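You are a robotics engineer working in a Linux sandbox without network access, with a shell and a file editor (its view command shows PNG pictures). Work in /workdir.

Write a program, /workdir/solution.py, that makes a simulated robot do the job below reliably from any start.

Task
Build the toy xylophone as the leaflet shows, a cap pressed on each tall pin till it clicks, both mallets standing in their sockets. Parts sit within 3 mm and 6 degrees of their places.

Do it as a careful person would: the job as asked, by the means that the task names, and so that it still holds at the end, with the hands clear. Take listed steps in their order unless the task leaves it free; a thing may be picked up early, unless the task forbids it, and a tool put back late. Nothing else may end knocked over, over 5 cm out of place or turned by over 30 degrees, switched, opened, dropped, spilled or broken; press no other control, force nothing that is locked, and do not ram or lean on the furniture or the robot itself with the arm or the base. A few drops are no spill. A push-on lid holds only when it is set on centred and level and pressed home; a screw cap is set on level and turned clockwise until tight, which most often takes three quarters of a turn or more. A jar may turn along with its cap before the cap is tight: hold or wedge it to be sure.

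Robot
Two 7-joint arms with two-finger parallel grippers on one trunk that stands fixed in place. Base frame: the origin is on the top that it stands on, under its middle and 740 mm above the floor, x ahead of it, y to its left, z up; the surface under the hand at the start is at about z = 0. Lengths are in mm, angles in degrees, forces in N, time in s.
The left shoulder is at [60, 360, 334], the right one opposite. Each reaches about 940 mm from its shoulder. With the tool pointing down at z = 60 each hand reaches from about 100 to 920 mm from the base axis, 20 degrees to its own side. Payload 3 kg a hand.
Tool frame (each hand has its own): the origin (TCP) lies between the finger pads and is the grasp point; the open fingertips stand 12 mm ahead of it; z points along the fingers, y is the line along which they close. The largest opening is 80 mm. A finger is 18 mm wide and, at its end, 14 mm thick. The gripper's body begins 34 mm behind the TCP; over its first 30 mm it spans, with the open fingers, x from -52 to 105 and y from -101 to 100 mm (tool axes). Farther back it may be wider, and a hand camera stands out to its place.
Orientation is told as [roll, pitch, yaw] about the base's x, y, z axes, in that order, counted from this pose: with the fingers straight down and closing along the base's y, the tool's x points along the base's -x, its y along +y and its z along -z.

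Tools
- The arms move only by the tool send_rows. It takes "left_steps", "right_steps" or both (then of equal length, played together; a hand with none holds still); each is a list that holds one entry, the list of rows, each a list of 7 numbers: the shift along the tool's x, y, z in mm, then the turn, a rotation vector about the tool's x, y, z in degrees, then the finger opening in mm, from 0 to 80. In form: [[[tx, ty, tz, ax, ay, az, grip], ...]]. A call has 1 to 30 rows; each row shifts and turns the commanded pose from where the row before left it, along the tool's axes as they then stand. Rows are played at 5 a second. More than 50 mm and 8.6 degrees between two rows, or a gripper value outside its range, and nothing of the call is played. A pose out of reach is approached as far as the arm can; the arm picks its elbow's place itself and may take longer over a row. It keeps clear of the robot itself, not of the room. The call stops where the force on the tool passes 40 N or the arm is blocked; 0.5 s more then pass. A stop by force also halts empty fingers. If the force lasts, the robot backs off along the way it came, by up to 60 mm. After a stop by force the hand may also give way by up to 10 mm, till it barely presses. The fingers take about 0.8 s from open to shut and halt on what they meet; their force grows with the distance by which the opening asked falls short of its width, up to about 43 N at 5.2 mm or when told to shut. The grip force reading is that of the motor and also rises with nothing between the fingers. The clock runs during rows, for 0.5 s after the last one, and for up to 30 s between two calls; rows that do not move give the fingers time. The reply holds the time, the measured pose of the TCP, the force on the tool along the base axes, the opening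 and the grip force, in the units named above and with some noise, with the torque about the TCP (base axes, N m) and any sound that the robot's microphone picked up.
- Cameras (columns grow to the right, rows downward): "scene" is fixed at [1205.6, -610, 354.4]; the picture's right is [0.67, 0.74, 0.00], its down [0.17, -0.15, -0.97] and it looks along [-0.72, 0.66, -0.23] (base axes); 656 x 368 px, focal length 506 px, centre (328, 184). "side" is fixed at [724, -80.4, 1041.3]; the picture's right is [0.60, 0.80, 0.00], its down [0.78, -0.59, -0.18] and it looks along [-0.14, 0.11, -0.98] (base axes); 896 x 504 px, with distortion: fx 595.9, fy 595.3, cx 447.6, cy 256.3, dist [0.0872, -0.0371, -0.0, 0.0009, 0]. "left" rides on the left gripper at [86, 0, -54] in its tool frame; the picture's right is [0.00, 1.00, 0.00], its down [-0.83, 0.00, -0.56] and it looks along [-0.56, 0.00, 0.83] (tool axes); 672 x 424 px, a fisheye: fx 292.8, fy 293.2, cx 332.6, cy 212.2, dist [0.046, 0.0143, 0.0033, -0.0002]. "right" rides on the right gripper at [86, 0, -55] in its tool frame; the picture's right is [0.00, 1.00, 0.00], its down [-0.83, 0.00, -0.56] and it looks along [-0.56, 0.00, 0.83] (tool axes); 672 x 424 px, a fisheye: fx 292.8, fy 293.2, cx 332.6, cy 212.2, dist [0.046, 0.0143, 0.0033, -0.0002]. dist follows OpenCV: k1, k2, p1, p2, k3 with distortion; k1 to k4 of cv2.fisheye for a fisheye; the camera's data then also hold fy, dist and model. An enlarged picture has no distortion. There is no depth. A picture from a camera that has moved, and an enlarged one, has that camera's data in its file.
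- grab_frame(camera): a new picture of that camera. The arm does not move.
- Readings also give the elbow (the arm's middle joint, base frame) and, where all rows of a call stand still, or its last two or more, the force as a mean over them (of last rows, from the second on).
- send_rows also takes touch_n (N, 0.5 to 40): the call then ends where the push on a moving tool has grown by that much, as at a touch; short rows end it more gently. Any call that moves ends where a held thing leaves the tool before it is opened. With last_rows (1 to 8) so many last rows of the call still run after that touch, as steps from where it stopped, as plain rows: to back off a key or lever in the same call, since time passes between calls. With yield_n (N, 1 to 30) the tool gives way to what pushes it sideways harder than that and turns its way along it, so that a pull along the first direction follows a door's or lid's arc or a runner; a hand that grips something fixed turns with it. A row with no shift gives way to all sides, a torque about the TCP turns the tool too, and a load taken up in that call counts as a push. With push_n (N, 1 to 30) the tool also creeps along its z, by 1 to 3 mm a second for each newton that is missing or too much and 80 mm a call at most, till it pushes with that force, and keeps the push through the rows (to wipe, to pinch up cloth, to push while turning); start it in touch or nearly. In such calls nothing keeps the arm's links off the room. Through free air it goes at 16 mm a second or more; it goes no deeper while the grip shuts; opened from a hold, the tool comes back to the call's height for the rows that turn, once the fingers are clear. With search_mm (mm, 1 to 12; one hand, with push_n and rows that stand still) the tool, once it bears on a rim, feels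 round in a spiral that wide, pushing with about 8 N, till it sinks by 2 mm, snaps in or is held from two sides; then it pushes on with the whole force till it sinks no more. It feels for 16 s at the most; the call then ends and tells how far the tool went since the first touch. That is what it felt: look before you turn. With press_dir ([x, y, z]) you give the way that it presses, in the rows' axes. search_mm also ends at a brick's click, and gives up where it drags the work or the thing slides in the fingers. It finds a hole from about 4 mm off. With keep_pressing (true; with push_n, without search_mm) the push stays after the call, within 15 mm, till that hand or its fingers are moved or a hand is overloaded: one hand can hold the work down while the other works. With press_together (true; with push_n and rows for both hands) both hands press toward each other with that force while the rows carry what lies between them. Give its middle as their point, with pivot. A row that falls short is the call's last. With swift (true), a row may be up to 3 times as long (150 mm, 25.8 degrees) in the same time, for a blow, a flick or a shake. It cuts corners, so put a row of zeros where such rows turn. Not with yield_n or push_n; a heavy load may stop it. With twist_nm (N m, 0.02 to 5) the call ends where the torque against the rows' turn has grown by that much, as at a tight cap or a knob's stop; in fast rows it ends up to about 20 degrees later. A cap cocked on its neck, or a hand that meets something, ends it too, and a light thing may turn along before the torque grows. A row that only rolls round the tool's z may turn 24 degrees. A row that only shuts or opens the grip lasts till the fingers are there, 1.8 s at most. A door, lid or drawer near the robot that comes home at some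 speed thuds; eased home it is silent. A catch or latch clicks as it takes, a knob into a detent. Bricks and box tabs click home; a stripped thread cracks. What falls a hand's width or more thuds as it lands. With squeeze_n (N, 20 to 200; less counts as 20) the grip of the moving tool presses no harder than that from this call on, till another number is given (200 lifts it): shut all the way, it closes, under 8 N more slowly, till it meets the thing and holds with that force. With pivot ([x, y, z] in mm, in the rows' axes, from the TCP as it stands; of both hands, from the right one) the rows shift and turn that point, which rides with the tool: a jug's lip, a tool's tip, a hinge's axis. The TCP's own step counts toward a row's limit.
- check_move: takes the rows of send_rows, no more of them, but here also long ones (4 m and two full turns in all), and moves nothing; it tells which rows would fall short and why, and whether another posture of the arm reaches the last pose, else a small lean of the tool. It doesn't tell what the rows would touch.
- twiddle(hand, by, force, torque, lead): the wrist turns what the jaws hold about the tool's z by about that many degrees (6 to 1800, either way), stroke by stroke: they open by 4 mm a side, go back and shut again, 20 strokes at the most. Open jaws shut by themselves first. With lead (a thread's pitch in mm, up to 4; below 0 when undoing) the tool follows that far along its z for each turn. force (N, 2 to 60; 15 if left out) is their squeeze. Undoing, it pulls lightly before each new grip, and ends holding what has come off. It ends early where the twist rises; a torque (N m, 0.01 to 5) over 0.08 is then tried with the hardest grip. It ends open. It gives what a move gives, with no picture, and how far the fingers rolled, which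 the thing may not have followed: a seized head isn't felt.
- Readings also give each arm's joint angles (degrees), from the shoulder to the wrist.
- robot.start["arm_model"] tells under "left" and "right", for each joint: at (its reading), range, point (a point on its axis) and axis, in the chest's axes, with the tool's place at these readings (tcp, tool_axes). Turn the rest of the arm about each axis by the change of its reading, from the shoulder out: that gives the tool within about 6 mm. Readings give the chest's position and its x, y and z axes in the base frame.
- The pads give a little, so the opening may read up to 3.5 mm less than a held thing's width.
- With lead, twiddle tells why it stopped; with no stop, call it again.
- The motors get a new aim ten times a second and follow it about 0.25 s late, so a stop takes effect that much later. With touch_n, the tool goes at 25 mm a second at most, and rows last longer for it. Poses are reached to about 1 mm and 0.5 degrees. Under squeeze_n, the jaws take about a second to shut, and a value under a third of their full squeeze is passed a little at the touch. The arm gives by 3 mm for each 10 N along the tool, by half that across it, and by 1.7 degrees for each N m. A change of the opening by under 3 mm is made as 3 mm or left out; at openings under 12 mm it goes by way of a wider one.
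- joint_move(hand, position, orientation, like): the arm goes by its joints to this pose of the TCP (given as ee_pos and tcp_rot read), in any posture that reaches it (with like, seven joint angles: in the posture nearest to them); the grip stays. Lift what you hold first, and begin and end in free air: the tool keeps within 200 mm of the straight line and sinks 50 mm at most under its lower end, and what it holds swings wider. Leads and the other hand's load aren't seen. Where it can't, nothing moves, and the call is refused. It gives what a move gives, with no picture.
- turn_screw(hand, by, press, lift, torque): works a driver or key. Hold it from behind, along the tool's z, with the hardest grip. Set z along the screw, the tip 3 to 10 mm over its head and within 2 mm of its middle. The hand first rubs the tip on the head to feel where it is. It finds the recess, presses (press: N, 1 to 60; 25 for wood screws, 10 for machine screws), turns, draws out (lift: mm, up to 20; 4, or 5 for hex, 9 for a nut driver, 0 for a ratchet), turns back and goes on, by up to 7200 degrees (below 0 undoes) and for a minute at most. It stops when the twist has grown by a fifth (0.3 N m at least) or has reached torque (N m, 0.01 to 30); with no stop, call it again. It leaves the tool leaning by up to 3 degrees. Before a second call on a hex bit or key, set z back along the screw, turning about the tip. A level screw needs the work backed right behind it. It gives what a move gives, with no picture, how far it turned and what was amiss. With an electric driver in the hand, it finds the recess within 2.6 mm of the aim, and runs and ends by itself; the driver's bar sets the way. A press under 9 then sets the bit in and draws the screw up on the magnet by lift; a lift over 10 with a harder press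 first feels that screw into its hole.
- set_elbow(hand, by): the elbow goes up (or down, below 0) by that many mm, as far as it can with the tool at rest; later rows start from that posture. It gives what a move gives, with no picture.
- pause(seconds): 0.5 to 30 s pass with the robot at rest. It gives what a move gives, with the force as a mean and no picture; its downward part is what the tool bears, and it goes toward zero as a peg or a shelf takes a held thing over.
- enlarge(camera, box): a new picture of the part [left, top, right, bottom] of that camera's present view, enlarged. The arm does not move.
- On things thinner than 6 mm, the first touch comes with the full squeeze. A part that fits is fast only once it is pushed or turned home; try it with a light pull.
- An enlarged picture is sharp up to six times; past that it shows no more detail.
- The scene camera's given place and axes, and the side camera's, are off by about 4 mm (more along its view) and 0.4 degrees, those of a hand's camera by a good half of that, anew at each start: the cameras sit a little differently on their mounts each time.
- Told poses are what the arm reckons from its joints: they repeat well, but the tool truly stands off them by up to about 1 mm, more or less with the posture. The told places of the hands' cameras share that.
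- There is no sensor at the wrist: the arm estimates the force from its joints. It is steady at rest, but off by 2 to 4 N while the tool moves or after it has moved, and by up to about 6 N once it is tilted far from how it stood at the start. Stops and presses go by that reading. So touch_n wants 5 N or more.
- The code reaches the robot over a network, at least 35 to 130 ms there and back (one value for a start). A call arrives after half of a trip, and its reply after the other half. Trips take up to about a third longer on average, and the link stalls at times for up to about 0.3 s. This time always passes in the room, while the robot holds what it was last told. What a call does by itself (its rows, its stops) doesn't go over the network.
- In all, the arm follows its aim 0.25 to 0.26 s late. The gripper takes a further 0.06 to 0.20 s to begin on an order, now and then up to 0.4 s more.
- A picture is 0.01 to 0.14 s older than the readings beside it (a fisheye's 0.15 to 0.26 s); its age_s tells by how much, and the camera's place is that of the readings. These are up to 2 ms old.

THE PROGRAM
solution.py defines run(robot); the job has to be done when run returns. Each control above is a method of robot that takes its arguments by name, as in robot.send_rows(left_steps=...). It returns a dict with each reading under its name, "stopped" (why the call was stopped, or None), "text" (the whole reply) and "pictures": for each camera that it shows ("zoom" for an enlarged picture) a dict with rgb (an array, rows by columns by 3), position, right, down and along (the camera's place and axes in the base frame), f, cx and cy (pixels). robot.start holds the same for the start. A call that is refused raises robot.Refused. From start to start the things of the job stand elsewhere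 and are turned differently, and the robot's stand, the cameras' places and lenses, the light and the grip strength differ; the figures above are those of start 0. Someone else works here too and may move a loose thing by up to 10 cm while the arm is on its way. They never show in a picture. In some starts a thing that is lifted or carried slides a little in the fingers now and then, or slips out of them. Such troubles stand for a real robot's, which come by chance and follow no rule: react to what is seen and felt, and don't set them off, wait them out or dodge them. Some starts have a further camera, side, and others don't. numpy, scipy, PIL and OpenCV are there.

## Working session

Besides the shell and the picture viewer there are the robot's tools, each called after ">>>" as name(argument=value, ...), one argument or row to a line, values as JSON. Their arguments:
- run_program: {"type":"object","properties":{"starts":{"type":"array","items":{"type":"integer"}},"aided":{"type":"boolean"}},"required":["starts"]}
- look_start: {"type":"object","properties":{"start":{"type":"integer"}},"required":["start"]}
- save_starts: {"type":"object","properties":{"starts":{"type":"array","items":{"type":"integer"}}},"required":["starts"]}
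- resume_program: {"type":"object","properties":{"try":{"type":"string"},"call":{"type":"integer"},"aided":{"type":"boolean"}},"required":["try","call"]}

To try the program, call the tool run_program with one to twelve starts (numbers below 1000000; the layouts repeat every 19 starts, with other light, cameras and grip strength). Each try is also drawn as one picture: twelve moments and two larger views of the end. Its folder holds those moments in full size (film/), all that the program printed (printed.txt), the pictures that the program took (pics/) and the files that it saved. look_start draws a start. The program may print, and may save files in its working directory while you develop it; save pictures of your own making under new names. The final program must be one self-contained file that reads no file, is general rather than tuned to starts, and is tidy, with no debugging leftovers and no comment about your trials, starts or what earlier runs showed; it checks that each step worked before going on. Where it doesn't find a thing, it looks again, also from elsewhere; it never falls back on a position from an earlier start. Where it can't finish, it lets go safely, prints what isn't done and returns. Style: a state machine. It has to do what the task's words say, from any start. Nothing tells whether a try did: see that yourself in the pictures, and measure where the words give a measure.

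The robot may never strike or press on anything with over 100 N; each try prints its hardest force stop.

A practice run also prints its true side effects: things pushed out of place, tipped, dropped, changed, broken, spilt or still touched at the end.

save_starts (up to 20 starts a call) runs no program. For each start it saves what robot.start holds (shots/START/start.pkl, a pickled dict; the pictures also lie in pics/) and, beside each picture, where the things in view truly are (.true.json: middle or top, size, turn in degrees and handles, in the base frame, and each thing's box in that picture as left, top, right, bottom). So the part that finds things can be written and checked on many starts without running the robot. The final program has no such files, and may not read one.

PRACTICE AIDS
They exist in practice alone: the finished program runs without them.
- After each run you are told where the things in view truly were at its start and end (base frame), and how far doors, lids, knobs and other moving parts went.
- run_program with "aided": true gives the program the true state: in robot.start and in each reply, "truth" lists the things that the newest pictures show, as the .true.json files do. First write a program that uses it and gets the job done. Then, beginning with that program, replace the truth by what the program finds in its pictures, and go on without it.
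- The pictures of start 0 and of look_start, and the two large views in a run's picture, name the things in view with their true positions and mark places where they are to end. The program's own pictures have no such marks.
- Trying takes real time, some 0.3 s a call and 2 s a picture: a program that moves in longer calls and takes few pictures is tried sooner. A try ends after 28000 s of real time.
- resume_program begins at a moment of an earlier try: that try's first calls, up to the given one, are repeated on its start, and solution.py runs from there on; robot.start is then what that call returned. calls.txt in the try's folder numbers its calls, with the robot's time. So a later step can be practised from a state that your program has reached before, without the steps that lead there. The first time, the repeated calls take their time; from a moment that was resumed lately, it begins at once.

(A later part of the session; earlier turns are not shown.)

```bash
cd /workdir && wc -l src/* && cat dev/mk.sh && cat src/a_geometry.py src/b_kit.py
```

```text
  103 src/a_geometry.py
   99 src/b_kit.py
  257 src/c_vision.py
  143 src/d_parts.py
  123 src/e_scene.py
  134 src/f_arm.py
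  223 src/g_plan.py
  497 src/h_builder.py
 1579 total
#!/bin/bash
cd /workdir; cat src/*.py > dev/main.py
if [ "$1" = final ]; then cp dev/main.py solution.py; else cat dev/main.py dev/trace.py > solution.py; fi
python3 -c "import sys;sys.path.insert(0,'dev');import main"
"""Builds the toy xylophone: eight bars on their pins, a cap on each tall pin, two mallets in their sockets.

Lengths are in mm and angles in degrees. The parts are found with the hand cameras alone.
"""
import copy
import heapq
import itertools
from dataclasses import dataclass

import cv2
import numpy as np
from scipy.spatial import cKDTree
from scipy.spatial.transform import Rotation

# ---------------------------------------------------------------- geometry

UP = np.array([0.0, 0.0, 1.0])


def unit(v):
    v = np.asarray(v, float)
    return v / (np.linalg.norm(v, axis=-1, keepdims=True) + 1e-12)


def turn(x=0.0, y=0.0, z=0.0):
    """The rotation matrix of a rotation vector."""
    return cv2.Rodrigues(np.radians([x, y, z], dtype=float))[0]


def turn_of(matrix):
    """The rotation vector of a rotation matrix."""
    return Rotation.from_matrix(matrix).as_rotvec(degrees=True)


def heading(v):
    return float(np.degrees(np.arctan2(v[1], v[0])))


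def angle_between(a, b):
    return float(np.degrees(np.arccos(np.clip(unit(a) @ unit(b), -1, 1))))


def wrap(angle):
    return (angle + 180) % 360 - 180


class Pose:
    """A rigid placement. `a @ b` chains two of them, `a(points)` maps points out of its frame."""

    def __init__(self, p=(0, 0, 0), R=np.eye(3)):
        self.p, self.R = np.array(p, float), np.array(R, float)

    def __matmul__(self, other):
        return Pose(self(other.p), self.R @ other.R)

    def __call__(self, points):
        return np.asarray(points, float) @ self.R.T + self.p

    @property
    def inverse(self):
        return Pose(-self.p @ self.R, self.R.T)

    @property
    def yaw(self):
        return heading(self.R[:, 0])

    def nudged(self, x=0.0, y=0.0, z=0.0, rx=0.0, ry=0.0, rz=0.0):
        """Shifted along and turned about its own axes."""
        return self @ Pose((x, y, z), turn(rx, ry, rz))

    def raised(self, by):
        return Pose(self.p + by * UP, self.R)

    def distance(self, other):
        return float(np.linalg.norm(self.p - other.p))


def upright(x, y, z, yaw):
    return Pose((x, y, z), turn(z=yaw))


def axes(x, z):
    """The rotation with this z axis and with its x axis as near to `x` as can be."""
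    z = unit(z)
    y = unit(np.cross(z, x))
    return np.column_stack([np.cross(y, z), y, z])


def box(xs, ys, zs):
    return np.array(list(itertools.product(xs, ys, zs)), float)


def lathe(*rings, centre=(0, 0), sides=32):
    """Points on circles about the z axis, each given as (radius, height)."""
    t = np.linspace(0, 2 * np.pi, sides, endpoint=False)
    return np.vstack([np.column_stack([centre[0] + r * np.cos(t), centre[1] + r * np.sin(t), np.full(sides, z)])
                      for r, z in rings])


def steps(low, high, spacing):
    return np.linspace(low, high, int(np.ceil((high - low) / spacing)) + 1)


# ---------------------------------------------------------------- the shapes of the kit

BARS = dict(red=150.0, orange=141.6, yellow=133.6, green=129.8, teal=122.6, blue=115.7, purple=109.2, pink=106.1)
BAR_WIDTH, BAR_HEIGHT, HOLE_RADIUS, HOLE_AT = 23.0, 10.0, 3.35, 0.276
CAP_RADIUS, CAP_HEIGHT, CAP_SEAT = 8.0, 15.0, 49.0
BALL_RADIUS, STICK_RADIUS, STICK_END, MALLET_SLOPE = 14.0, 6.0, 134.0, 3.4
PLATE_TOP, RAIL_TOP, TALL_PIN_TOP, SHORT_PIN_TOP, SLOT_PITCH = 12.0, 30.0, 51.0, 45.0, 37.0
SOCKETS, SOCKET_TOP = ((85.0, 72.2), (130.0, 72.2)), 37.0
LEAFLET_WIDTH, LEAFLET_HEIGHT, LEAFLET_SET_BACK = 426.0, 268.0, 143.0


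@dataclass
class Solid:
    """A convex piece of a thing and how it stands out in a picture; `beneath` if the thing's other pieces hide it."""
    points: np.ndarray
    look: str
    beneath: bool = False

    def at(self, pose):
        return Solid(pose(self.points), self.look, self.beneath)


def pin_place(colour):
    """Where a bar's tall pin stands in the frame's axes; its short pin stands at minus that y."""
    return (list(BARS).index(colour) - 3.5) * SLOT_PITCH, HOLE_AT * BARS[colour]


def rail_solids():
    """The felt strips. The frame's origin is on the table; its x points to the short bars, its y to the sockets."""
    return [Solid(np.array([(x, side * (35.25 - 0.048 * x) + y, z)
                            for x, y, z in box((-146, 146), (-8, 8), (RAIL_TOP - 1.8, RAIL_TOP))]), "felt", True)
            for side in (-1, 1)]


def bore_solid(number):
    return Solid(lathe((6.3, SOCKET_TOP - 1), centre=SOCKETS[number]), "hole", True)


def pin_solids(colour, through_bar):
    """The tall and the short pin of a bar."""
    (x, y), foot = pin_place(colour), RAIL_TOP + BAR_HEIGHT * through_bar
    return [Solid(lathe((2.75, foot), (2.75, top - 3), (1.4, top), centre=(x, side * y), sides=16), "plain", not through_bar)
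            for side, top in ((1, TALL_PIN_TOP), (-1, SHORT_PIN_TOP))]


def frame_cloud():
    """Points on the upper side of the bare frame."""
    plate = [(x, y, PLATE_TOP) for x in steps(-155, 155, 8) for y in steps(-85, 85, 12)]
    rails = [(x, side * (35.25 - 0.048 * x) + y, RAIL_TOP) for x in steps(-148, 148, 6) for y in (-8, 8) for side in (-1, 1)]
    pins = [pin.points[::4] for colour in BARS for pin in pin_solids(colour, False)]
    return np.vstack([plate, rails, *pins, *(lathe((10.5, SOCKET_TOP), centre=c, sides=12) for c in SOCKETS)])


def leaflet_cloud(spacing):
    """Origin in the middle of the lower edge, x towards the reader."""
    return np.array([(-LEAFLET_SET_BACK * z / LEAFLET_HEIGHT, y, z) for z in steps(0, LEAFLET_HEIGHT, spacing)
                     for y in steps(-LEAFLET_WIDTH / 2, LEAFLET_WIDTH / 2, spacing)])


def leaflet_solid():
    return Solid(leaflet_cloud(1000), "grey")


# ---------------------------------------------------------------- the shape of the hand

DOWN = turn(y=180)
FINGER_TIP, FINGER_HALF_WIDTH, FINGER_THICKNESS = 12.0, 9.0, 14.2
HAND_BOXES = [((-21, 21), (-100, 100), (-48, -35)), ((-32, 32), (-103, 103), (-110, -46)),
              ((-52, -30), (-19, 19), (-72, -34)), ((30, 110), (-22, 22), (-90, -47))]


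def pointing_down(x, y, z, yaw):
    return Pose((x, y, z), turn(z=yaw) @ DOWN)


def finger_boxes(opening):
    """The fingers as (x, y, z) ranges in the tool's axes, the two tips first."""
    return [((-half, half), sorted((side * opening / 2, side * (opening / 2 + thickness))), zs)
            for half, thickness, zs in ((FINGER_HALF_WIDTH, FINGER_THICKNESS, (0, FINGER_TIP)), (10, 17, (-8, 0)), (11, 27, (-36, -8)))
            for side in (-1, 1)]


def hand_solids(opening):
    """What the hand hides in a picture, in the tool's axes."""
    finger = np.vstack([box((-10, 10), (0, 15), (12.5, -6)), box((-12, 12), (2, 29), (-22, -40))]) + (0, opening / 2, 0)
    body = np.vstack([box(*ranges) for ranges in HAND_BOXES[:2]])
    return [Solid(points, "plain") for points in (finger, finger * (1, -1, 1), body)]


def fingertip_height(tool):
    return float(tool(box((-FINGER_HALF_WIDTH, FINGER_HALF_WIDTH), (0,), (FINGER_TIP,)))[:, 2].min())


def tool_over(x, tips, yaw, pitch):
    """A tool pose in a part's axes that has its lowest fingertip corner at the height `tips`."""
    tool = pointing_down(x, 0, 0, yaw).nudged(ry=pitch)
    return tool.raised(tips - fingertip_height(tool))
```

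```bash
cd /workdir && cat src/c_vision.py src/d_parts.py
```

```text
# ---------------------------------------------------------------- vision

PALETTE = dict(wood=(145, 113, 77), grey=(200, 189, 168), red=(160, 50, 44), orange=(187, 108, 46),
               yellow=(195, 161, 55), green=(84, 133, 70), teal=(46, 121, 106), blue=(55, 88, 133),
               purple=(117, 76, 132), pink=(193, 109, 127))
SHEEN = dict(wood=0.0, grey=0.0, red=0.25, orange=0.2, yellow=0.4, green=0.5, teal=0.4, blue=0.4, purple=0.4, pink=0.35)


def chroma(rgb):
    rgb = np.asarray(rgb, np.float32) + 2
    return rgb / rgb.sum(-1, keepdims=True)


def palette_shares(rgb):
    """How likely each colour of the palette is for each pixel. Sheen may have shifted a colour towards grey."""
    hues = chroma(list(PALETTE.values()))
    paling = (hues[1] - hues) * np.array(list(SHEEN.values()), np.float32)[:, None]
    tint, extent = chroma(rgb), (paling ** 2).sum(1)
    along = tint @ paling.T - (hues * paling).sum(1)
    paled = np.clip(along / (extent + 1e-9), 0, 1)
    near = (2 * tint @ hues.T - (hues ** 2).sum(1) + paled * (2 * along - paled * extent)) / (2 * 0.025 ** 2)
    near = np.exp(near - near.max(-1, keepdims=True))
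    return near / near.sum(-1, keepdims=True)


def likeness(rgb, look, shares=None):
    """How well pixels, balanced on the table's wood, match a look: 0 to 1."""
    shade = rgb.sum(-1) / sum(PALETTE["wood"])
    if look == "hole":
        return np.clip(-0.7 * np.log(shade + 0.02) + 0.4, 0, 3)
    shares = palette_shares(rgb) if shares is None else shares
    share = shares[..., list(PALETTE).index(look if look in PALETTE else "grey")]
    if look == "felt":
        return share * np.clip((1.0 - shade) / 0.25, 0, 1)
    if look == "white":
        return share * np.clip((shade - 0.4) / 0.3, 0, 1)
    return share


def balanced(rgb):
    """The picture scaled so that the table's wood takes its reference colour."""
    sample = rgb[::4, ::4].reshape(-1, 3).astype(np.float32)
    sample = sample[(sample.sum(1) > 100) & (sample.max(1) < 250)]
    tints, wood = chroma(sample), np.array(PALETTE["wood"], np.float32)
    for radius in (0.06, 0.04, 0.03, 0.02, 0.02):
        near = np.linalg.norm(tints - chroma(wood), axis=1) < radius
        if near.sum() > 200:
            wood = np.median(sample[near], axis=0)
    return rgb * (np.array(PALETTE["wood"], np.float32) / wood)


class View:
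    """One picture of a hand's camera. `mount` corrects the camera's told place, in the camera's axes."""

    def __init__(self, picture, tool, opening, mount):
        self.rgb, self.tool = balanced(picture["rgb"]), tool
        self.camera = Pose(picture["position"], np.column_stack([picture[k] for k in ("right", "down", "along")])) @ mount
        self.focal = np.array([picture["f"], picture.get("fy", picture["f"])])
        self.centre = np.array([picture["cx"], picture["cy"]]) - 0.5
        self.fisheye = picture["dist"] if picture.get("model") == "fisheye" else None
        self.clear = cv2.erode((picture["rgb"].max(-1) > 8).astype(np.uint8), np.ones((7, 7), np.uint8), borderValue=0)
        self.clear = self.without([solid.at(tool) for solid in hand_solids(opening)])

    def project(self, q):
        """Pixels of points given in the camera's axes."""
        if self.fisheye is None:
            flat = q[..., :2] / np.maximum(q[..., 2:], 1)
        else:
            radius = np.linalg.norm(q[..., :2], axis=-1, keepdims=True) + 1e-9
            t = np.minimum(np.arctan2(radius, q[..., 2:]), 1.6)
            flat = q[..., :2] / radius * t * (1 + sum(k * t ** (2 * i + 2) for i, k in enumerate(self.fisheye)))
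        return np.clip(flat * self.focal + self.centre, -8000, 8000)

    def pixels(self, points):
        return self.project(self.camera.inverse(points))

    def without(self, solids):
        """The mask of usable pixels, less those that these solids cover."""
        mask = self.clear.copy()
        for solid in solids:
            polygon = np.round(self.pixels(outline(solid.points, self.camera.p, 4.0)[0])).astype(np.int32)
            cv2.fillPoly(mask, [polygon], 0)
            cv2.polylines(mask, [polygon], True, 0, 3)
        return mask

    def sees(self, points, mask=None):
        return sample(self.clear if mask is None else mask, self.pixels(points)[None], cv2.INTER_NEAREST)[0] > 0


def sample(image, pixels, how=cv2.INTER_LINEAR):
    return cv2.remap(image, pixels.astype(np.float32), None, how)


def outline(points, eye, spacing):
    """Points along the silhouette of a convex solid seen from `eye`, and the direction in which it runs there."""
    sight = unit(unit(points - eye).mean(0))
    local = (points - eye) @ axes((0.3, 0.5, 0.1), sight)
    flat = local[:, :2] / np.maximum(local[:, 2:], 1e-3)
    corners = points[cv2.convexHull((1000 * flat).astype(np.float32), returnPoints=False)[:, 0]]
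    sides = np.roll(corners, -1, 0) - corners
    lengths = np.linalg.norm(sides, axis=1)
    ends = np.cumsum(lengths)
    along = steps(0, ends[-1], min(spacing, ends[-1] / 16))[:-1] + 0.01
    side = np.searchsorted(ends, along)
    direction = unit(sides[side])
    return corners[side] + direction * (along - ends[side] + lengths[side])[:, None], direction


@dataclass
class Edges:
    """Outline points of a thing in its own axes, with the edges that one picture shows near them."""
    view: View
    points: np.ndarray
    normals: np.ndarray
    targets: np.ndarray
    scale: np.ndarray
    found: np.ndarray
    filled: np.ndarray

    def misfit(self, pose, mount):
        """How far, in mm, each point lies from its edge."""
        pixels = self.view.project(((self.view.camera @ mount).inverse @ pose)(self.points))
        return ((pixels - self.targets) * self.normals).sum(1) * self.scale


def find_edges(view, mask, solid, pose, span):
    """Looks up to `span` mm to either side of the solid's outline for a step from its look to another."""
    points, direction = outline(solid.points, pose.inverse(view.camera.p), 2.0)
    pixels = view.pixels(pose(points))
    normals = unit(view.pixels(pose(points + 0.2 * direction)) - pixels) @ np.array([[0, -1], [1, 0]])
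    scale = np.linalg.norm(pose(points) - view.camera.p, axis=1) / view.focal[0]
    reach = int(np.ceil(2 * max(span / np.median(scale), 1.5)))
    offsets = np.arange(-reach - 5, reach + 6) / 2
    comb = pixels[:, None] + normals[:, None] * offsets[:, None]
    usable = sample(mask, comb, cv2.INTER_NEAREST) > 0
    profile = cv2.GaussianBlur(sample(view.rgb, comb), (5, 3), 1.0, sigmaY=0.6)
    step = np.linalg.norm(profile[:, 6:-4] - profile[:, 4:-6], axis=-1) / (profile[:, 5:-5].sum(-1) + 100)
    score = step * (usable[:, :-10] & usable[:, 10:] & usable[:, 5:-5])
    alike = np.ones(usable.shape) if solid.look == "plain" else likeness(profile, solid.look)
    score = score * np.clip(0.15 + alike[:, :-10] - alike[:, 10:], 0, 0.75)
    best = (score * (1 - 0.4 * (offsets[5:-5] / offsets[-6]) ** 2)).argmax(1)
    rows, inner = np.arange(len(best)), np.clip(best, 1, 2 * reach - 1)
    before, peak, after = (step[rows, inner + i] for i in (-1, 0, 1))
    fine = np.clip(0.5 * (before - after) / np.minimum(before - 2 * peak + after, -1e-6), -1, 1)
    targets = pixels + normals * ((inner + fine - reach) / 2)[:, None]
    found = (best == inner) & (score[rows, best] > 0) & (peak > 0.01)
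    seen = usable[:, reach:reach + 11].all(1)
    return Edges(view, points[seen], normals[seen], targets[seen], scale[seen], found[seen], alike[seen, reach])


@dataclass
class Fit:
    """A fitted pose. Of the `length` outline points in sight, a share `support` lies on edges and a share `fill`
    has the right look on its inner side."""
    pose: Pose
    mount: Pose
    length: int
    support: float = 0.0
    fill: float = 0.0

    @property
    def quality(self):
        return self.support * min(1.0, self.fill + 0.3)


def fit(views, solids, pose, freedom, spans, covers=(), mount_freedom=(0,) * 6):
    """Moves a thing until its outline lies on the edges in the pictures, looking less far in each of `spans`.

    `freedom` tells how far it may be expected to shift along and turn about each of its axes. `covers` are other
    solids, in the base frame, that hide parts of it. With `mount_freedom` the camera's place is fitted too.
    """
    freedom = np.array([*freedom, *mount_freedom], float)
    basis = np.eye(12)[freedom > 0]
    stiffness = np.diag(freedom[freedom > 0] ** -2.0)
    upper = [solid.at(pose) for solid in solids if not solid.beneath] if any(s.beneath for s in solids) else []
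    masks = [{False: view.without(covers), True: view.without([*covers, *upper]) if upper else None} for view in views]
    x, edges = np.zeros(12), []

    def placed(x):
        return pose.nudged(*x[:6]), Pose().nudged(*x[6:])

    def misfits(x):
        return np.concatenate([e.misfit(*placed(x)) for e in edges])

    for span in spans:
        now, mount = placed(x)
        edges = [find_edges(view, mask[solid.beneath and bool(upper)], solid,
                            view.camera @ (view.camera @ mount).inverse @ now, span)
                 for view, mask in zip(views, masks) for solid in solids]
        found, scale = (np.concatenate([getattr(e, name) for e in edges]) for name in ("found", "scale"))
        if found.sum() < 6:
            return Fit(pose, Pose(), len(found))
        misfit = misfits(x)
        slopes = np.column_stack([(misfits(x + 0.01 * b) - misfit) / 0.01 for b in basis])
        change = np.zeros(len(basis))
        for softness in (1.0, 0.5, 0.3, 0.2, 0.2):
            left = misfit + slopes @ change
            weight = found / (1 + (left / np.maximum(softness * span, 0.5 * scale)) ** 2) / (0.5 + scale) ** 2
            change -= np.linalg.solve(slopes.T @ (slopes * weight[:, None]) + stiffness,
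                                      slopes.T @ (left * weight) + stiffness @ (basis @ x + change))
        x = x + change @ basis
    on_edge = found & (np.abs(misfits(x)) < 0.3 + 0.7 * scale)
    filled = np.concatenate([e.filled for e in edges]) > 0.3
    return Fit(*placed(x), len(found), float(on_edge.mean()), float(filled.mean()))


class Plan:
    """A view redrawn as seen from above, for a square of a level plane and a rim around it."""

    def __init__(self, view, centre, half, rim, height, cell, covers=()):
        self.cell, self.height, self.corner = cell, height, np.asarray(centre[:2], float) - half - rim
        xs, ys = np.meshgrid(*(c + np.arange(0, 2 * (half + rim), cell) for c in self.corner))
        self.inside = np.maximum(abs(xs - centre[0]), abs(ys - centre[1])) <= half
        pixels = view.pixels(np.dstack([xs, ys, np.full(xs.shape, height)]))
        self.rgb, self.seen = sample(view.rgb, pixels), sample(view.without(covers), pixels, cv2.INTER_NEAREST)
        self.shares = palette_shares(self.rgb)

    def matches(self, patches, yaws, least, apart):
        """Poses in the square at which a pattern fits, best first.

        A patch is (look, polygons, weight) and adds its weight times the mean likeness inside its polygons.
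        """
        maps = {look: likeness(self.rgb, look, self.shares).astype(np.float32) * self.seen for look in {p[0] for p in patches}}
        size = int(max(np.linalg.norm(polygon, axis=1).max() for p in patches for polygon in p[1]) / self.cell) + 2
        best, best_yaw = np.full(self.seen.shape, -np.inf, np.float32), np.zeros(self.seen.shape)
        for yaw in yaws:
            kernels = {look: 0 for look in maps}
            for look, polygons, weight in patches:
                stamp = np.zeros((2 * size + 1,) * 2, np.uint8)
                cv2.fillPoly(stamp, [np.round(8 * (polygon @ turn(z=yaw)[:2, :2].T / self.cell + size)).astype(np.int32)
                                     for polygon in polygons], 1, shift=3)
                kernels[look] = kernels[look] + stamp.astype(np.float32) * (weight / int(stamp.sum()))
            score = sum(cv2.filter2D(maps[look], -1, kernels[look], borderType=cv2.BORDER_CONSTANT) for look in maps)
            best_yaw[score > best] = yaw
            best = np.maximum(best, score)
        found = []
        while best.max() > least and len(found) < 16:
            row, column = np.unravel_index(best.argmax(), best.shape)
            if self.inside[row, column]:
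                place = self.corner + self.cell * np.array([column, row])
                found.append(upright(*place, self.height, best_yaw[row, column]))
            cv2.circle(best, (int(column), int(row)), int(apart / self.cell), -np.inf, -1)
        return found


def best_fit(fits):
    return max(fits, key=lambda f: f.quality * np.sqrt(f.length), default=None)


def rectangle(x0, x1, y0, y1):
    return np.array([(x0, y0), (x1, y0), (x1, y1), (x0, y1)], float)


def disc(radius):
    return lathe((radius, 0))[:, :2]


# ---------------------------------------------------------------- the parts

ON_TABLE = (20, 20, 0, 0, 0, 20)
ON_RAILS = RAIL_TOP + BAR_HEIGHT / 2


class Part:
    """A loose or seated part. A grip is the pose of the tool in the part's axes.

    Each kind tells its `solids` as pictures show them (and `details` that only close-ups show), a `cloud` of points
    to keep clear of, its `grips` with what speaks against each, how it lies on the table, and how to find it there.
    """
    details = []

    def __init__(self, pose=None):
        self.pose = pose

    def covers(self):
        return [solid.at(self.pose) for solid in self.solids if solid.look != "hole"]

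    def like(self, other):
        return self.name == other.name


class Bar(Part):
    """Origin in the middle, x along the bar."""
    width, in_hand = BAR_WIDTH, (8, 0.5, 2, 0.5, 8, 0.5)

    def __init__(self, colour, pose=None):
        super().__init__(pose)
        self.colour, self.name, self.half = colour, f"{colour} bar", BARS[colour] / 2
        self.holes = np.array([(side * HOLE_AT * BARS[colour], 0, BAR_HEIGHT / 2) for side in (-1, 1)])
        ys, zs = (-BAR_WIDTH / 2, BAR_WIDTH / 2), (-BAR_HEIGHT / 2, BAR_HEIGHT / 2)
        self.solids = [Solid(box((-self.half, self.half), ys, zs), colour),
                       *(Solid(lathe((HOLE_RADIUS, 0)) + hole, "hole") for hole in self.holes)]
        self.cloud = np.vstack([box(steps(-self.half, self.half, 5), (*ys, 0), zs[1:]),
                                box(steps(-self.half, self.half, 10), ys, zs[:1])])
        self.marks = box(np.linspace(-0.9, 0.9, 6) * self.half, (0,), zs[1:])

    def grips(self):
        alongs = (0, -12, 12, -25, 25, 12 - self.half, self.half - 12)
        return [(tool_over(along, BAR_HEIGHT / 2 - depth - abs(pitch) / 15, yaw, pitch),
                 (along / 18) ** 2 + (pitch / 7) ** 2 + 1.5 * (7 - depth))
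                for along in alongs for pitch in (0, -10, 10, -20, 20) for depth in (7, 4.5) for yaw in (0, 180)]

    def lying(self, x, y, yaw):
        return upright(x, y, BAR_HEIGHT / 2, yaw)

    def find(self, view, plan, covers):
        beside = [rectangle(-self.half, self.half, y - 3, y + 3) for y in (-24, 24)]
        ends = [rectangle(x - 4, x + 4, -10, 10) for x in (-self.half - 10, self.half + 10)]
        patches = [(self.colour, [rectangle(-self.half, self.half, -10, 10)], 1.0),
                   (self.colour, beside, -0.6), (self.colour, ends, -0.3)]
        best = best_fit(fit([view], self.solids, self.lying(*pose.p[:2], pose.yaw), ON_TABLE, (8, 5, 3, 2, 1), covers)
                        for pose in plan.matches(patches, range(0, 180, 5), 0.3, 40)[:2])
        return [Bar(self.colour, best.pose)] if best and best.quality > 0.55 and best.length > 120 else []


class Cap(Part):
    """Origin in the middle, z out of the closed top."""
    name, width, in_hand = "cap", 2 * CAP_RADIUS, (3, 0.3, 0.3, 0, 0.7, 0)
    solids = [Solid(lathe((6.2, -7.5), (7.8, -5.5), (CAP_RADIUS, 0), (CAP_RADIUS, 5.0), (5.5, 7.5)), "white")]
    details = [Solid(lathe((5.5, 7.5)), "plain")]
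    cloud = lathe((CAP_RADIUS, -6.5), (CAP_RADIUS, 6.0), (3.0, 7.5), sides=12)
    marks = lathe((3.0, 5.0), sides=4)

    def grips(self):
        return [(tool_over(0, tips - CAP_HEIGHT / 2, yaw, pitch), (pitch / 5) ** 2 + (tips - 3.5))
                for pitch in (0, -15, 15) for tips in (3.5, 7) for yaw in range(0, 360, 15)]

    def lying(self, x, y, yaw):
        return upright(x, y, CAP_HEIGHT / 2, yaw)

    def find(self, view, plan, covers):
        ring = [disc(22), disc(15)]
        patches = [("white", [disc(7)], 1.0), ("grey", ring, -1.5), ("wood", ring, 0.3)]
        fits = [fit([view], self.solids, self.lying(*pose.p[:2], 0), (9, 9, 0, 0, 0, 0), (4, 2, 1), covers)
                for pose in plan.matches(patches, [0], 0.55, 15)]
        return [Cap(f.pose) for f in fits if f.quality > 0.55 and f.length > 25]


class Mallet(Part):
    """Origin in the middle of the ball, x along the stick."""
    name, width, in_hand = "mallet", 2 * STICK_RADIUS, (1, 1, 1, 0, 4, 4)
    ball = Solid(lathe(*[(BALL_RADIUS * np.sin(t), BALL_RADIUS * np.cos(t)) for t in steps(0, np.pi, 0.13)], sides=48),
                 "red", True)
    stick = Solid(lathe((STICK_RADIUS, BALL_RADIUS), (STICK_RADIUS, STICK_END - 1.5), (STICK_RADIUS - 1.5, STICK_END))
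                  @ turn(y=90).T, "plain")
    solids = [ball, stick]
    cloud = np.vstack([ball.points[::11], lathe(*[(STICK_RADIUS, x) for x in steps(16, STICK_END, 8)], sides=8) @ turn(y=90).T])
    marks = lathe((5.0, 5.0), sides=4)
    by_ball = Pose((-2, 0, 0), turn(y=90))

    def grips(self):
        return [(tool_over(along, -7.5, yaw, pitch), ((along - 65) / 12) ** 2 + (pitch / 7) ** 2)
                for along in (65, 55, 78, 40, 100, 120) for pitch in (0, -10, 10, -20, 20) for yaw in (180, 0)]

    def lying(self, x, y, yaw):
        return upright(x, y, BALL_RADIUS, yaw).nudged(ry=MALLET_SLOPE)

    def find(self, view, plan, covers):
        found = []
        for pose in plan.matches([("red", [disc(12)], 1.0), ("red", [disc(27), disc(21)], -2.0)], [0], 0.5, 30)[:4]:
            ball = fit([view], [self.ball], upright(*pose.p[:2], BALL_RADIUS, 0), (9, 9, 0, 0, 0, 0), (6, 3, 1.5), covers)
            if ball.quality > 0.4 and ball.length > 30:
                start = self.lying(*ball.pose.p[:2], self.stick_heading(view, ball.pose.p, covers))
                found.append(fit([view], self.solids, start, (3, 3, 0, 0, 0, 3), (3, 1.5, 1), covers))
        return [Mallet(f.pose) for f in found if f.quality > 0.55]

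    def stick_heading(self, view, ball, covers):
        """The direction from a ball in which two long edges run, a stick's width apart, with lit wood between them."""
        yaws, grid = np.arange(0, 360, 1.5), box(steps(25, STICK_END - 5, 3), np.arange(-10, 11), (0,))
        pixels = view.pixels(np.array([self.lying(*ball[:2], yaw)(grid) for yaw in yaws]))
        rgb = sample(view.rgb, pixels).reshape(len(yaws), -1, 21, 3)
        seen = sample(view.without(covers), pixels, cv2.INTER_NEAREST).reshape(rgb.shape[:3]).min(2)
        core = rgb[:, :, 7:14].mean(2)
        shade = np.log(rgb.sum(-1) + 20) * (seen * (likeness(core, "wood") + likeness(core, "yellow")))[..., None]
        score = 0
        for stretch in np.array_split(shade, 3, axis=1):
            slope = np.abs(np.median(stretch[..., 2:] - stretch[..., :-2], axis=1))
            lit = np.median(stretch[..., 8:13].mean(-1) - stretch[..., [1, 2, 18, 19]].mean(-1), axis=1)
            score = score + (slope[:, :7].max(1) * slope[:, -7:].max(1)) ** 0.25 * np.clip(1 + 3 * lit, 0.3, 1.3)
        return yaws[score.argmax()]


@dataclass(eq=False)
class Step:
    """One part of the leaflet and its seat in the frame's axes."""
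    part: Part
    seat: Pose
    words: str
    done: bool = False
    troubles: int = 0


def leaflet_steps():
    bars = [Step(Bar(c), upright(pin_place(c)[0], 0, ON_RAILS, 90), f"the {c} bar on its pins") for c in BARS]
    caps = [Step(Cap(), Pose((*pin_place(c), CAP_SEAT)), f"a cap on the {c} bar's tall pin") for c in BARS]
    mallets = [Step(Mallet(), Pose((*socket, PLATE_TOP + STICK_END), turn(y=90)), f"a mallet in socket {number}")
               for number, socket in enumerate(SOCKETS, 1)]
    return bars + caps + mallets
```

```bash
cd /workdir && cat src/e_scene.py src/f_arm.py
```

```text
# ---------------------------------------------------------------- what is known of the table


class Scene:
    """The frame, the leaflet's stand and the parts, as last seen."""

    def __init__(self):
        self.steps, self.loose = leaflet_steps(), []
        self.frame = self.leaflet = None
        self.frame_cloud, self.leaflet_cloud = frame_cloud(), leaflet_cloud(12)
        self.trodden = np.zeros((0, 2))

    def seated(self, kind=Part):
        return [step for step in self.steps if step.done and isinstance(step.part, kind)]

    def seated_solids(self, kind):
        """In the frame's axes."""
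        return [solid.at(step.seat) for step in self.seated(kind) for solid in step.part.solids if solid.look != "hole"]

    def covers(self, kind=Part):
        """What may hide other things: the leaflet and the seated parts of a kind."""
        leaflet = [leaflet_solid().at(self.leaflet)] if self.leaflet else []
        return leaflet + [solid.at(self.frame) for solid in self.seated_solids(kind)]

    def obstacles(self, without=None):
        clouds = [part.pose(part.cloud) for part in self.loose if part is not without]
        if self.leaflet:
            clouds.append(self.leaflet(self.leaflet_cloud))
        if self.frame:
            clouds += [self.frame(self.frame_cloud), *((self.frame @ s.seat)(s.part.cloud) for s in self.seated())]
        return np.vstack([np.zeros((0, 3)), *clouds])

    def forget(self, part):
        self.loose = [other for other in self.loose if other is not part]

    def on_table(self, points):
        """Whether points lie within the part of the table on which things have been seen."""
        hull = cv2.convexHull(self.trodden.astype(np.float32))
        return all(cv2.pointPolygonTest(hull, (float(x), float(y)), False) >= 0 for x, y in points[:, :2])

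    def note_table(self):
        clouds = [part.pose(part.cloud) for part in self.loose if not isinstance(part, Cap)] + [self.frame(self.frame_cloud)]
        self.trodden = np.vstack([self.trodden, *(cloud[:, :2] for cloud in clouds)])

    def frame_solids(self, fine):
        bars = {step.part.colour for step in self.seated(Bar)}
        capped = len(self.seated(Cap))
        solids = rail_solids() + [bore_solid(n) for n in range(len(self.seated(Mallet)), len(SOCKETS))]
        if fine:
            solids += [pin for n, c in enumerate(BARS) for pin in pin_solids(c, c in bars)[n < capped:]]
        return solids + self.seated_solids(Bar)

    def find_frame(self, view, centre, half):
        """The best fit of the frame, with what it carries by now, anywhere in a square."""
        bars = [(s.look, [s.points[[1, 3, 7, 5], :2]], 1 / len(BARS)) for s in self.seated_solids(Bar)]
        rails = [solid.points[[1, 3, 7, 5], :2] for solid in rail_solids()]
        beside = [rail + (0, side * 17) for rail in rails for side in (-1, 1)]
        ends = [rectangle(x - 8, x + 8, -50, 50) for x in (-158, 158)]
        patches = [("felt", rails, 1.0), ("felt", beside, -0.8), ("felt", ends, -0.3), *bars]
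        covers = self.covers(())
        matches = Plan(view, centre, half, 170, RAIL_TOP + 4 * bool(bars), 3.0, covers).matches(patches, range(0, 360, 3), 0.25, 100)
        best = best_fit(fit([view], self.frame_solids(False), upright(*pose.p[:2], 0, pose.yaw + flip), ON_TABLE,
                            (8, 5, 3, 2), covers) for pose in matches[:2] for flip in (0, 180))
        return best if best and best.quality > 0.55 and best.length > 400 else None

    def track_frame(self, views, covers=()):
        """Measures the frame near where it was. Returns whether it is still there.

        The rails tell little about a shift along them, so the pins are tried at several such shifts.
        """
        covers, solids = [*covers, *self.covers((Cap, Mallet))], self.frame_solids(True)

        def refined(pose):
            return fit(views, solids, pose, (3, 3, 0, 0, 0, 2), (2.5, 1.5, 1, 0.8), covers)

        best = refined(self.frame)
        if best.support < 0.68 or best.pose.distance(self.frame) > 1.8:
            rough = fit(views, self.frame_solids(False), self.frame, (0.3, 20, 0, 0, 0, 20), (6, 3), covers).pose
            starts = [best.pose] + [rough.nudged(x=x) for x in (-7, -3.5, 0, 3.5, 7)]
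            best = refined(max(map(refined, starts), key=lambda f: f.support).pose)
        if best.support < 0.55 or best.length < 150:
            return False
        self.frame = best.pose
        return True

    @staticmethod
    def find_leaflet(view, centre, half):
        side = LEAFLET_WIDTH / 2
        front, ends = rectangle(3, 20, -side, side), [rectangle(-12, 0, y - 15, y + 15) for y in (-side - 20, side + 20)]
        patches = [("grey", [rectangle(-25, -2, -side, side)], 1.0), ("wood", [front], 0.5), ("grey", [front], -0.5),
                   ("grey", ends, -0.4)]
        matches = Plan(view, centre, half, 100, 0.0, 5.0).matches(patches, range(0, 360, 3), 0.7, 60)
        best = best_fit(fit([view], [leaflet_solid()], pose, (40, 40, 0, 0, 0, 10), (30, 20, 10, 5, 3))
                        for pose in matches[:3] if pose.inverse(view.camera.p)[0] > 0)
        return best if best and best.quality > 0.45 and best.fill > 0.8 else None

    def scan(self, view, centre, half, covers=()):
        """Brings the list of loose parts up to date for a square of the table. Returns those that it saw."""
        covers = [*covers, *self.covers()]
        mask, cell = view.without(covers), 2.0 if half < 200 else 2.5
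        self.loose = [part for part in self.loose if not self.is_gone(part, view, mask)]
        plan = Plan(view, centre, half, 85, BAR_HEIGHT, cell, covers)
        wanted, seen = {step.part.name: step.part for step in self.steps if not step.done}, []
        for kind in wanted.values():
            if isinstance(kind, Mallet):
                covers += [s for part in self.loose if part.name == "red bar" for s in part.covers()]
                plan = Plan(view, centre, half, 30, BALL_RADIUS, cell, covers)
            for new in kind.find(view, plan, covers):
                apart = np.inf if isinstance(new, Bar) else 15
                self.loose = [old for old in self.loose if not (old.like(new) and old.pose.distance(new.pose) < apart)] + [new]
                seen.append(new)
        return seen

    @staticmethod
    def is_gone(part, view, mask):
        """Whether the picture shows the part's place and nothing of the part there."""
        marks = part.pose(part.marks)
        if not view.sees(marks, mask).all() or part.pose.distance(view.camera) > 450:
            return False
        look = part.solids[0].look
        return likeness(sample(view.rgb, view.pixels(marks)[None]), "grey" if look == "white" else look).mean() < 0.1


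# ---------------------------------------------------------------- the arms

UPPER_ARM, FOREARM, WRIST_OFFSET, WRIST_BACK = 326.6, 392.8, 88.0, 207.0
ROW_SHIFT, ROW_TURN, MOST_ROWS = 40.0, 8.0, 30
CLOSE_UP = [186, 80, 486, 380]


class Trouble(Exception):
    """Something did not go as meant; the state machine recovers and tries again."""


class Arm:
    """One arm with its hand and camera. Every move starts from the pose that was last measured."""

    def __init__(self, robot, name, report):
        self.robot, self.name, self.report = robot, name, report
        self.side = 1 if name == "left" else -1
        self.shoulder = np.add(robot.start["chest position"], robot.start["arm_model"][name]["point"][0])
        self.park = pointing_down(380, 620 * self.side, 450, 30 * self.side)
        self.mount, self.heard = Pose(), []
        self.part = self.grip = None
        self.read(robot.start)
        self.asked = float(np.clip(self.opening, 0, 80))

    def read(self, reply):
        spin = Rotation.from_euler("xyz", reply[f"{self.name}_tcp_rot"], degrees=True).as_matrix()
        self.pose = Pose(reply[f"{self.name}_ee_pos"], spin @ DOWN)
        self.opening, self.elbow = reply[f"{self.name}_grip_width"], np.array(reply[f"{self.name}_elbow"])

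    def held_pose(self):
        return self.pose @ self.grip.inverse

    def posture(self, tool):
        """Elbow, wrist and the last joint's angle for a tool pose, with the elbow up."""
        z, outward = tool.R[:, 2], unit((tool.p - self.shoulder) * (1, 1, 0))
        forearm = outward
        for _ in range(3):
            offset = unit(forearm - z * (forearm @ z))
            wrist = tool.p - WRIST_BACK * z - WRIST_OFFSET * offset
            reach, line = np.linalg.norm(wrist - self.shoulder), unit(wrist - self.shoulder)
            along = (UPPER_ARM ** 2 - FOREARM ** 2 + reach ** 2) / (2 * reach)
            elbow = self.shoulder + along * line + np.sqrt(max(UPPER_ARM ** 2 - along ** 2, 0)) * unit(UP - line * line[2])
            forearm = unit(wrist - elbow) + 0.4 * outward
        return elbow, wrist, wrap(self.side * heading(-offset @ tool.R) + 45) - 45

    def path(self, start, goal, via=(), spacing=ROW_SHIFT):
        """Poses a row apart, through the points `via`, turning the way round that the last joint allows."""
        axis = np.cross(start.R[:, 2], goal.R[:, 2])
        swing = unit(axis) * angle_between(start.R[:, 2], goal.R[:, 2])
        twist = heading(((turn(*swing) @ start.R).T @ goal.R)[:, 0])
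        sweep = wrap(heading(goal.p - self.shoulder) - heading(start.p - self.shoulder))
        meant = -sweep - self.side * (self.posture(goal)[2] - self.posture(start)[2])
        twist += 360 * round((meant - twist) / 360)
        corners = np.array([start.p, *via, goal.p])
        ends = np.cumsum([0, *np.linalg.norm(np.diff(corners, axis=0), axis=1) + 1e-6])
        count = int(np.ceil(max(ends[-1] / spacing, (abs(twist) + np.linalg.norm(swing)) / ROW_TURN)))
        return [Pose([np.interp(t * ends[-1], ends, c) for c in corners.T], turn(*swing * t) @ start.R @ turn(z=twist * t))
                for t in np.linspace(0, 1, count + 1)]

    @staticmethod
    def rows(path, opening):
        moves = [a.inverse @ b for a, b in zip(path, path[1:])]
        return [[*map(float, move.p), *map(float, turn_of(move.R)), float(opening)] for move in moves]

    def can_follow(self, path, opening):
        """Asks the robot whether it reaches every pose of a path without meeting itself."""
        path = [path[i] for i in np.unique(np.linspace(0, len(path) - 1, MOST_ROWS).round().astype(int))]
        reply = self.robot.check_move(**{f"{self.name}_steps": [self.rows(path, opening)]})
        return "fall short" not in reply["text"]

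    def send(self, rows, **options):
        """Plays rows and returns why they were stopped, if they were."""
        for first in range(0, len(rows), MOST_ROWS):
            reply = self.robot.send_rows(**{f"{self.name}_steps": [rows[first:first + MOST_ROWS]]}, **options)
            self.report(reply)
            self.heard += [line for line in reply["text"].splitlines() if line.startswith("heard")]
            if self.part and self.opening < 0.6 * self.part.width:
                raise Trouble(f"the {self.part.name} is no longer in the {self.name} hand")
            if reply["stopped"]:
                return reply["stopped"]
        return None

    def rest(self, count):
        return [[0.0] * 6 + [self.asked]] * count

    def follow(self, path, rest=1):
        stopped = self.send(self.rows(path, self.asked) + self.rest(rest))
        if stopped:
            raise Trouble(stopped)

    def move(self, goal, spacing=ROW_SHIFT):
        self.follow(self.path(self.pose, goal, spacing=spacing))

    def settle(self, goal):
        """Comes down on a pose in shrinking steps, each of which corrects the one before."""
        for above in (4.0, 1.5):
            if self.pose.p[2] > goal.p[2] + above:
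                self.move(goal.raised(above), 12)
        for _ in range(4):
            self.move(goal, 12)
            error = goal.inverse @ self.pose
            if np.abs(error.p[:2]).max() < 0.35 and np.abs(turn_of(error.R)).max() < 0.3:
                return
        if self.pose.distance(goal) > 2.5:
            raise Trouble("the hand does not get to its place")

    def feel(self, goal, force):
        """Goes slowly to a pose unless it touches something. Returns the distance that is left."""
        self.send(self.rows(self.path(self.pose, goal, spacing=3), self.asked), touch_n=force)
        return float((goal.p - self.pose.p) @ self.pose.R[:, 2])

    def press(self, force, **options):
        self.send(self.rest(5), push_n=force, press_dir=[float(v) for v in -UP @ self.pose.R], **options)

    def set_fingers(self, opening):
        self.asked = float(opening)
        self.send(self.rest(2))

    def let_go(self, opening):
        self.part = self.grip = None
        self.set_fingers(opening)

    def raise_elbow(self):
        if np.linalg.norm(self.elbow - self.posture(self.pose)[0]) > 50:
            self.report(self.robot.set_elbow(hand=self.name, by=150))

    def look(self):
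        return View(self.robot.grab_frame(camera=self.name)["pictures"][self.name], self.pose, self.opening, self.mount)

    def look_closely(self):
        reply = self.robot.enlarge(camera=self.name, box=CLOSE_UP)
        return View(reply["pictures"]["zoom"], self.pose, self.opening, self.mount)
```

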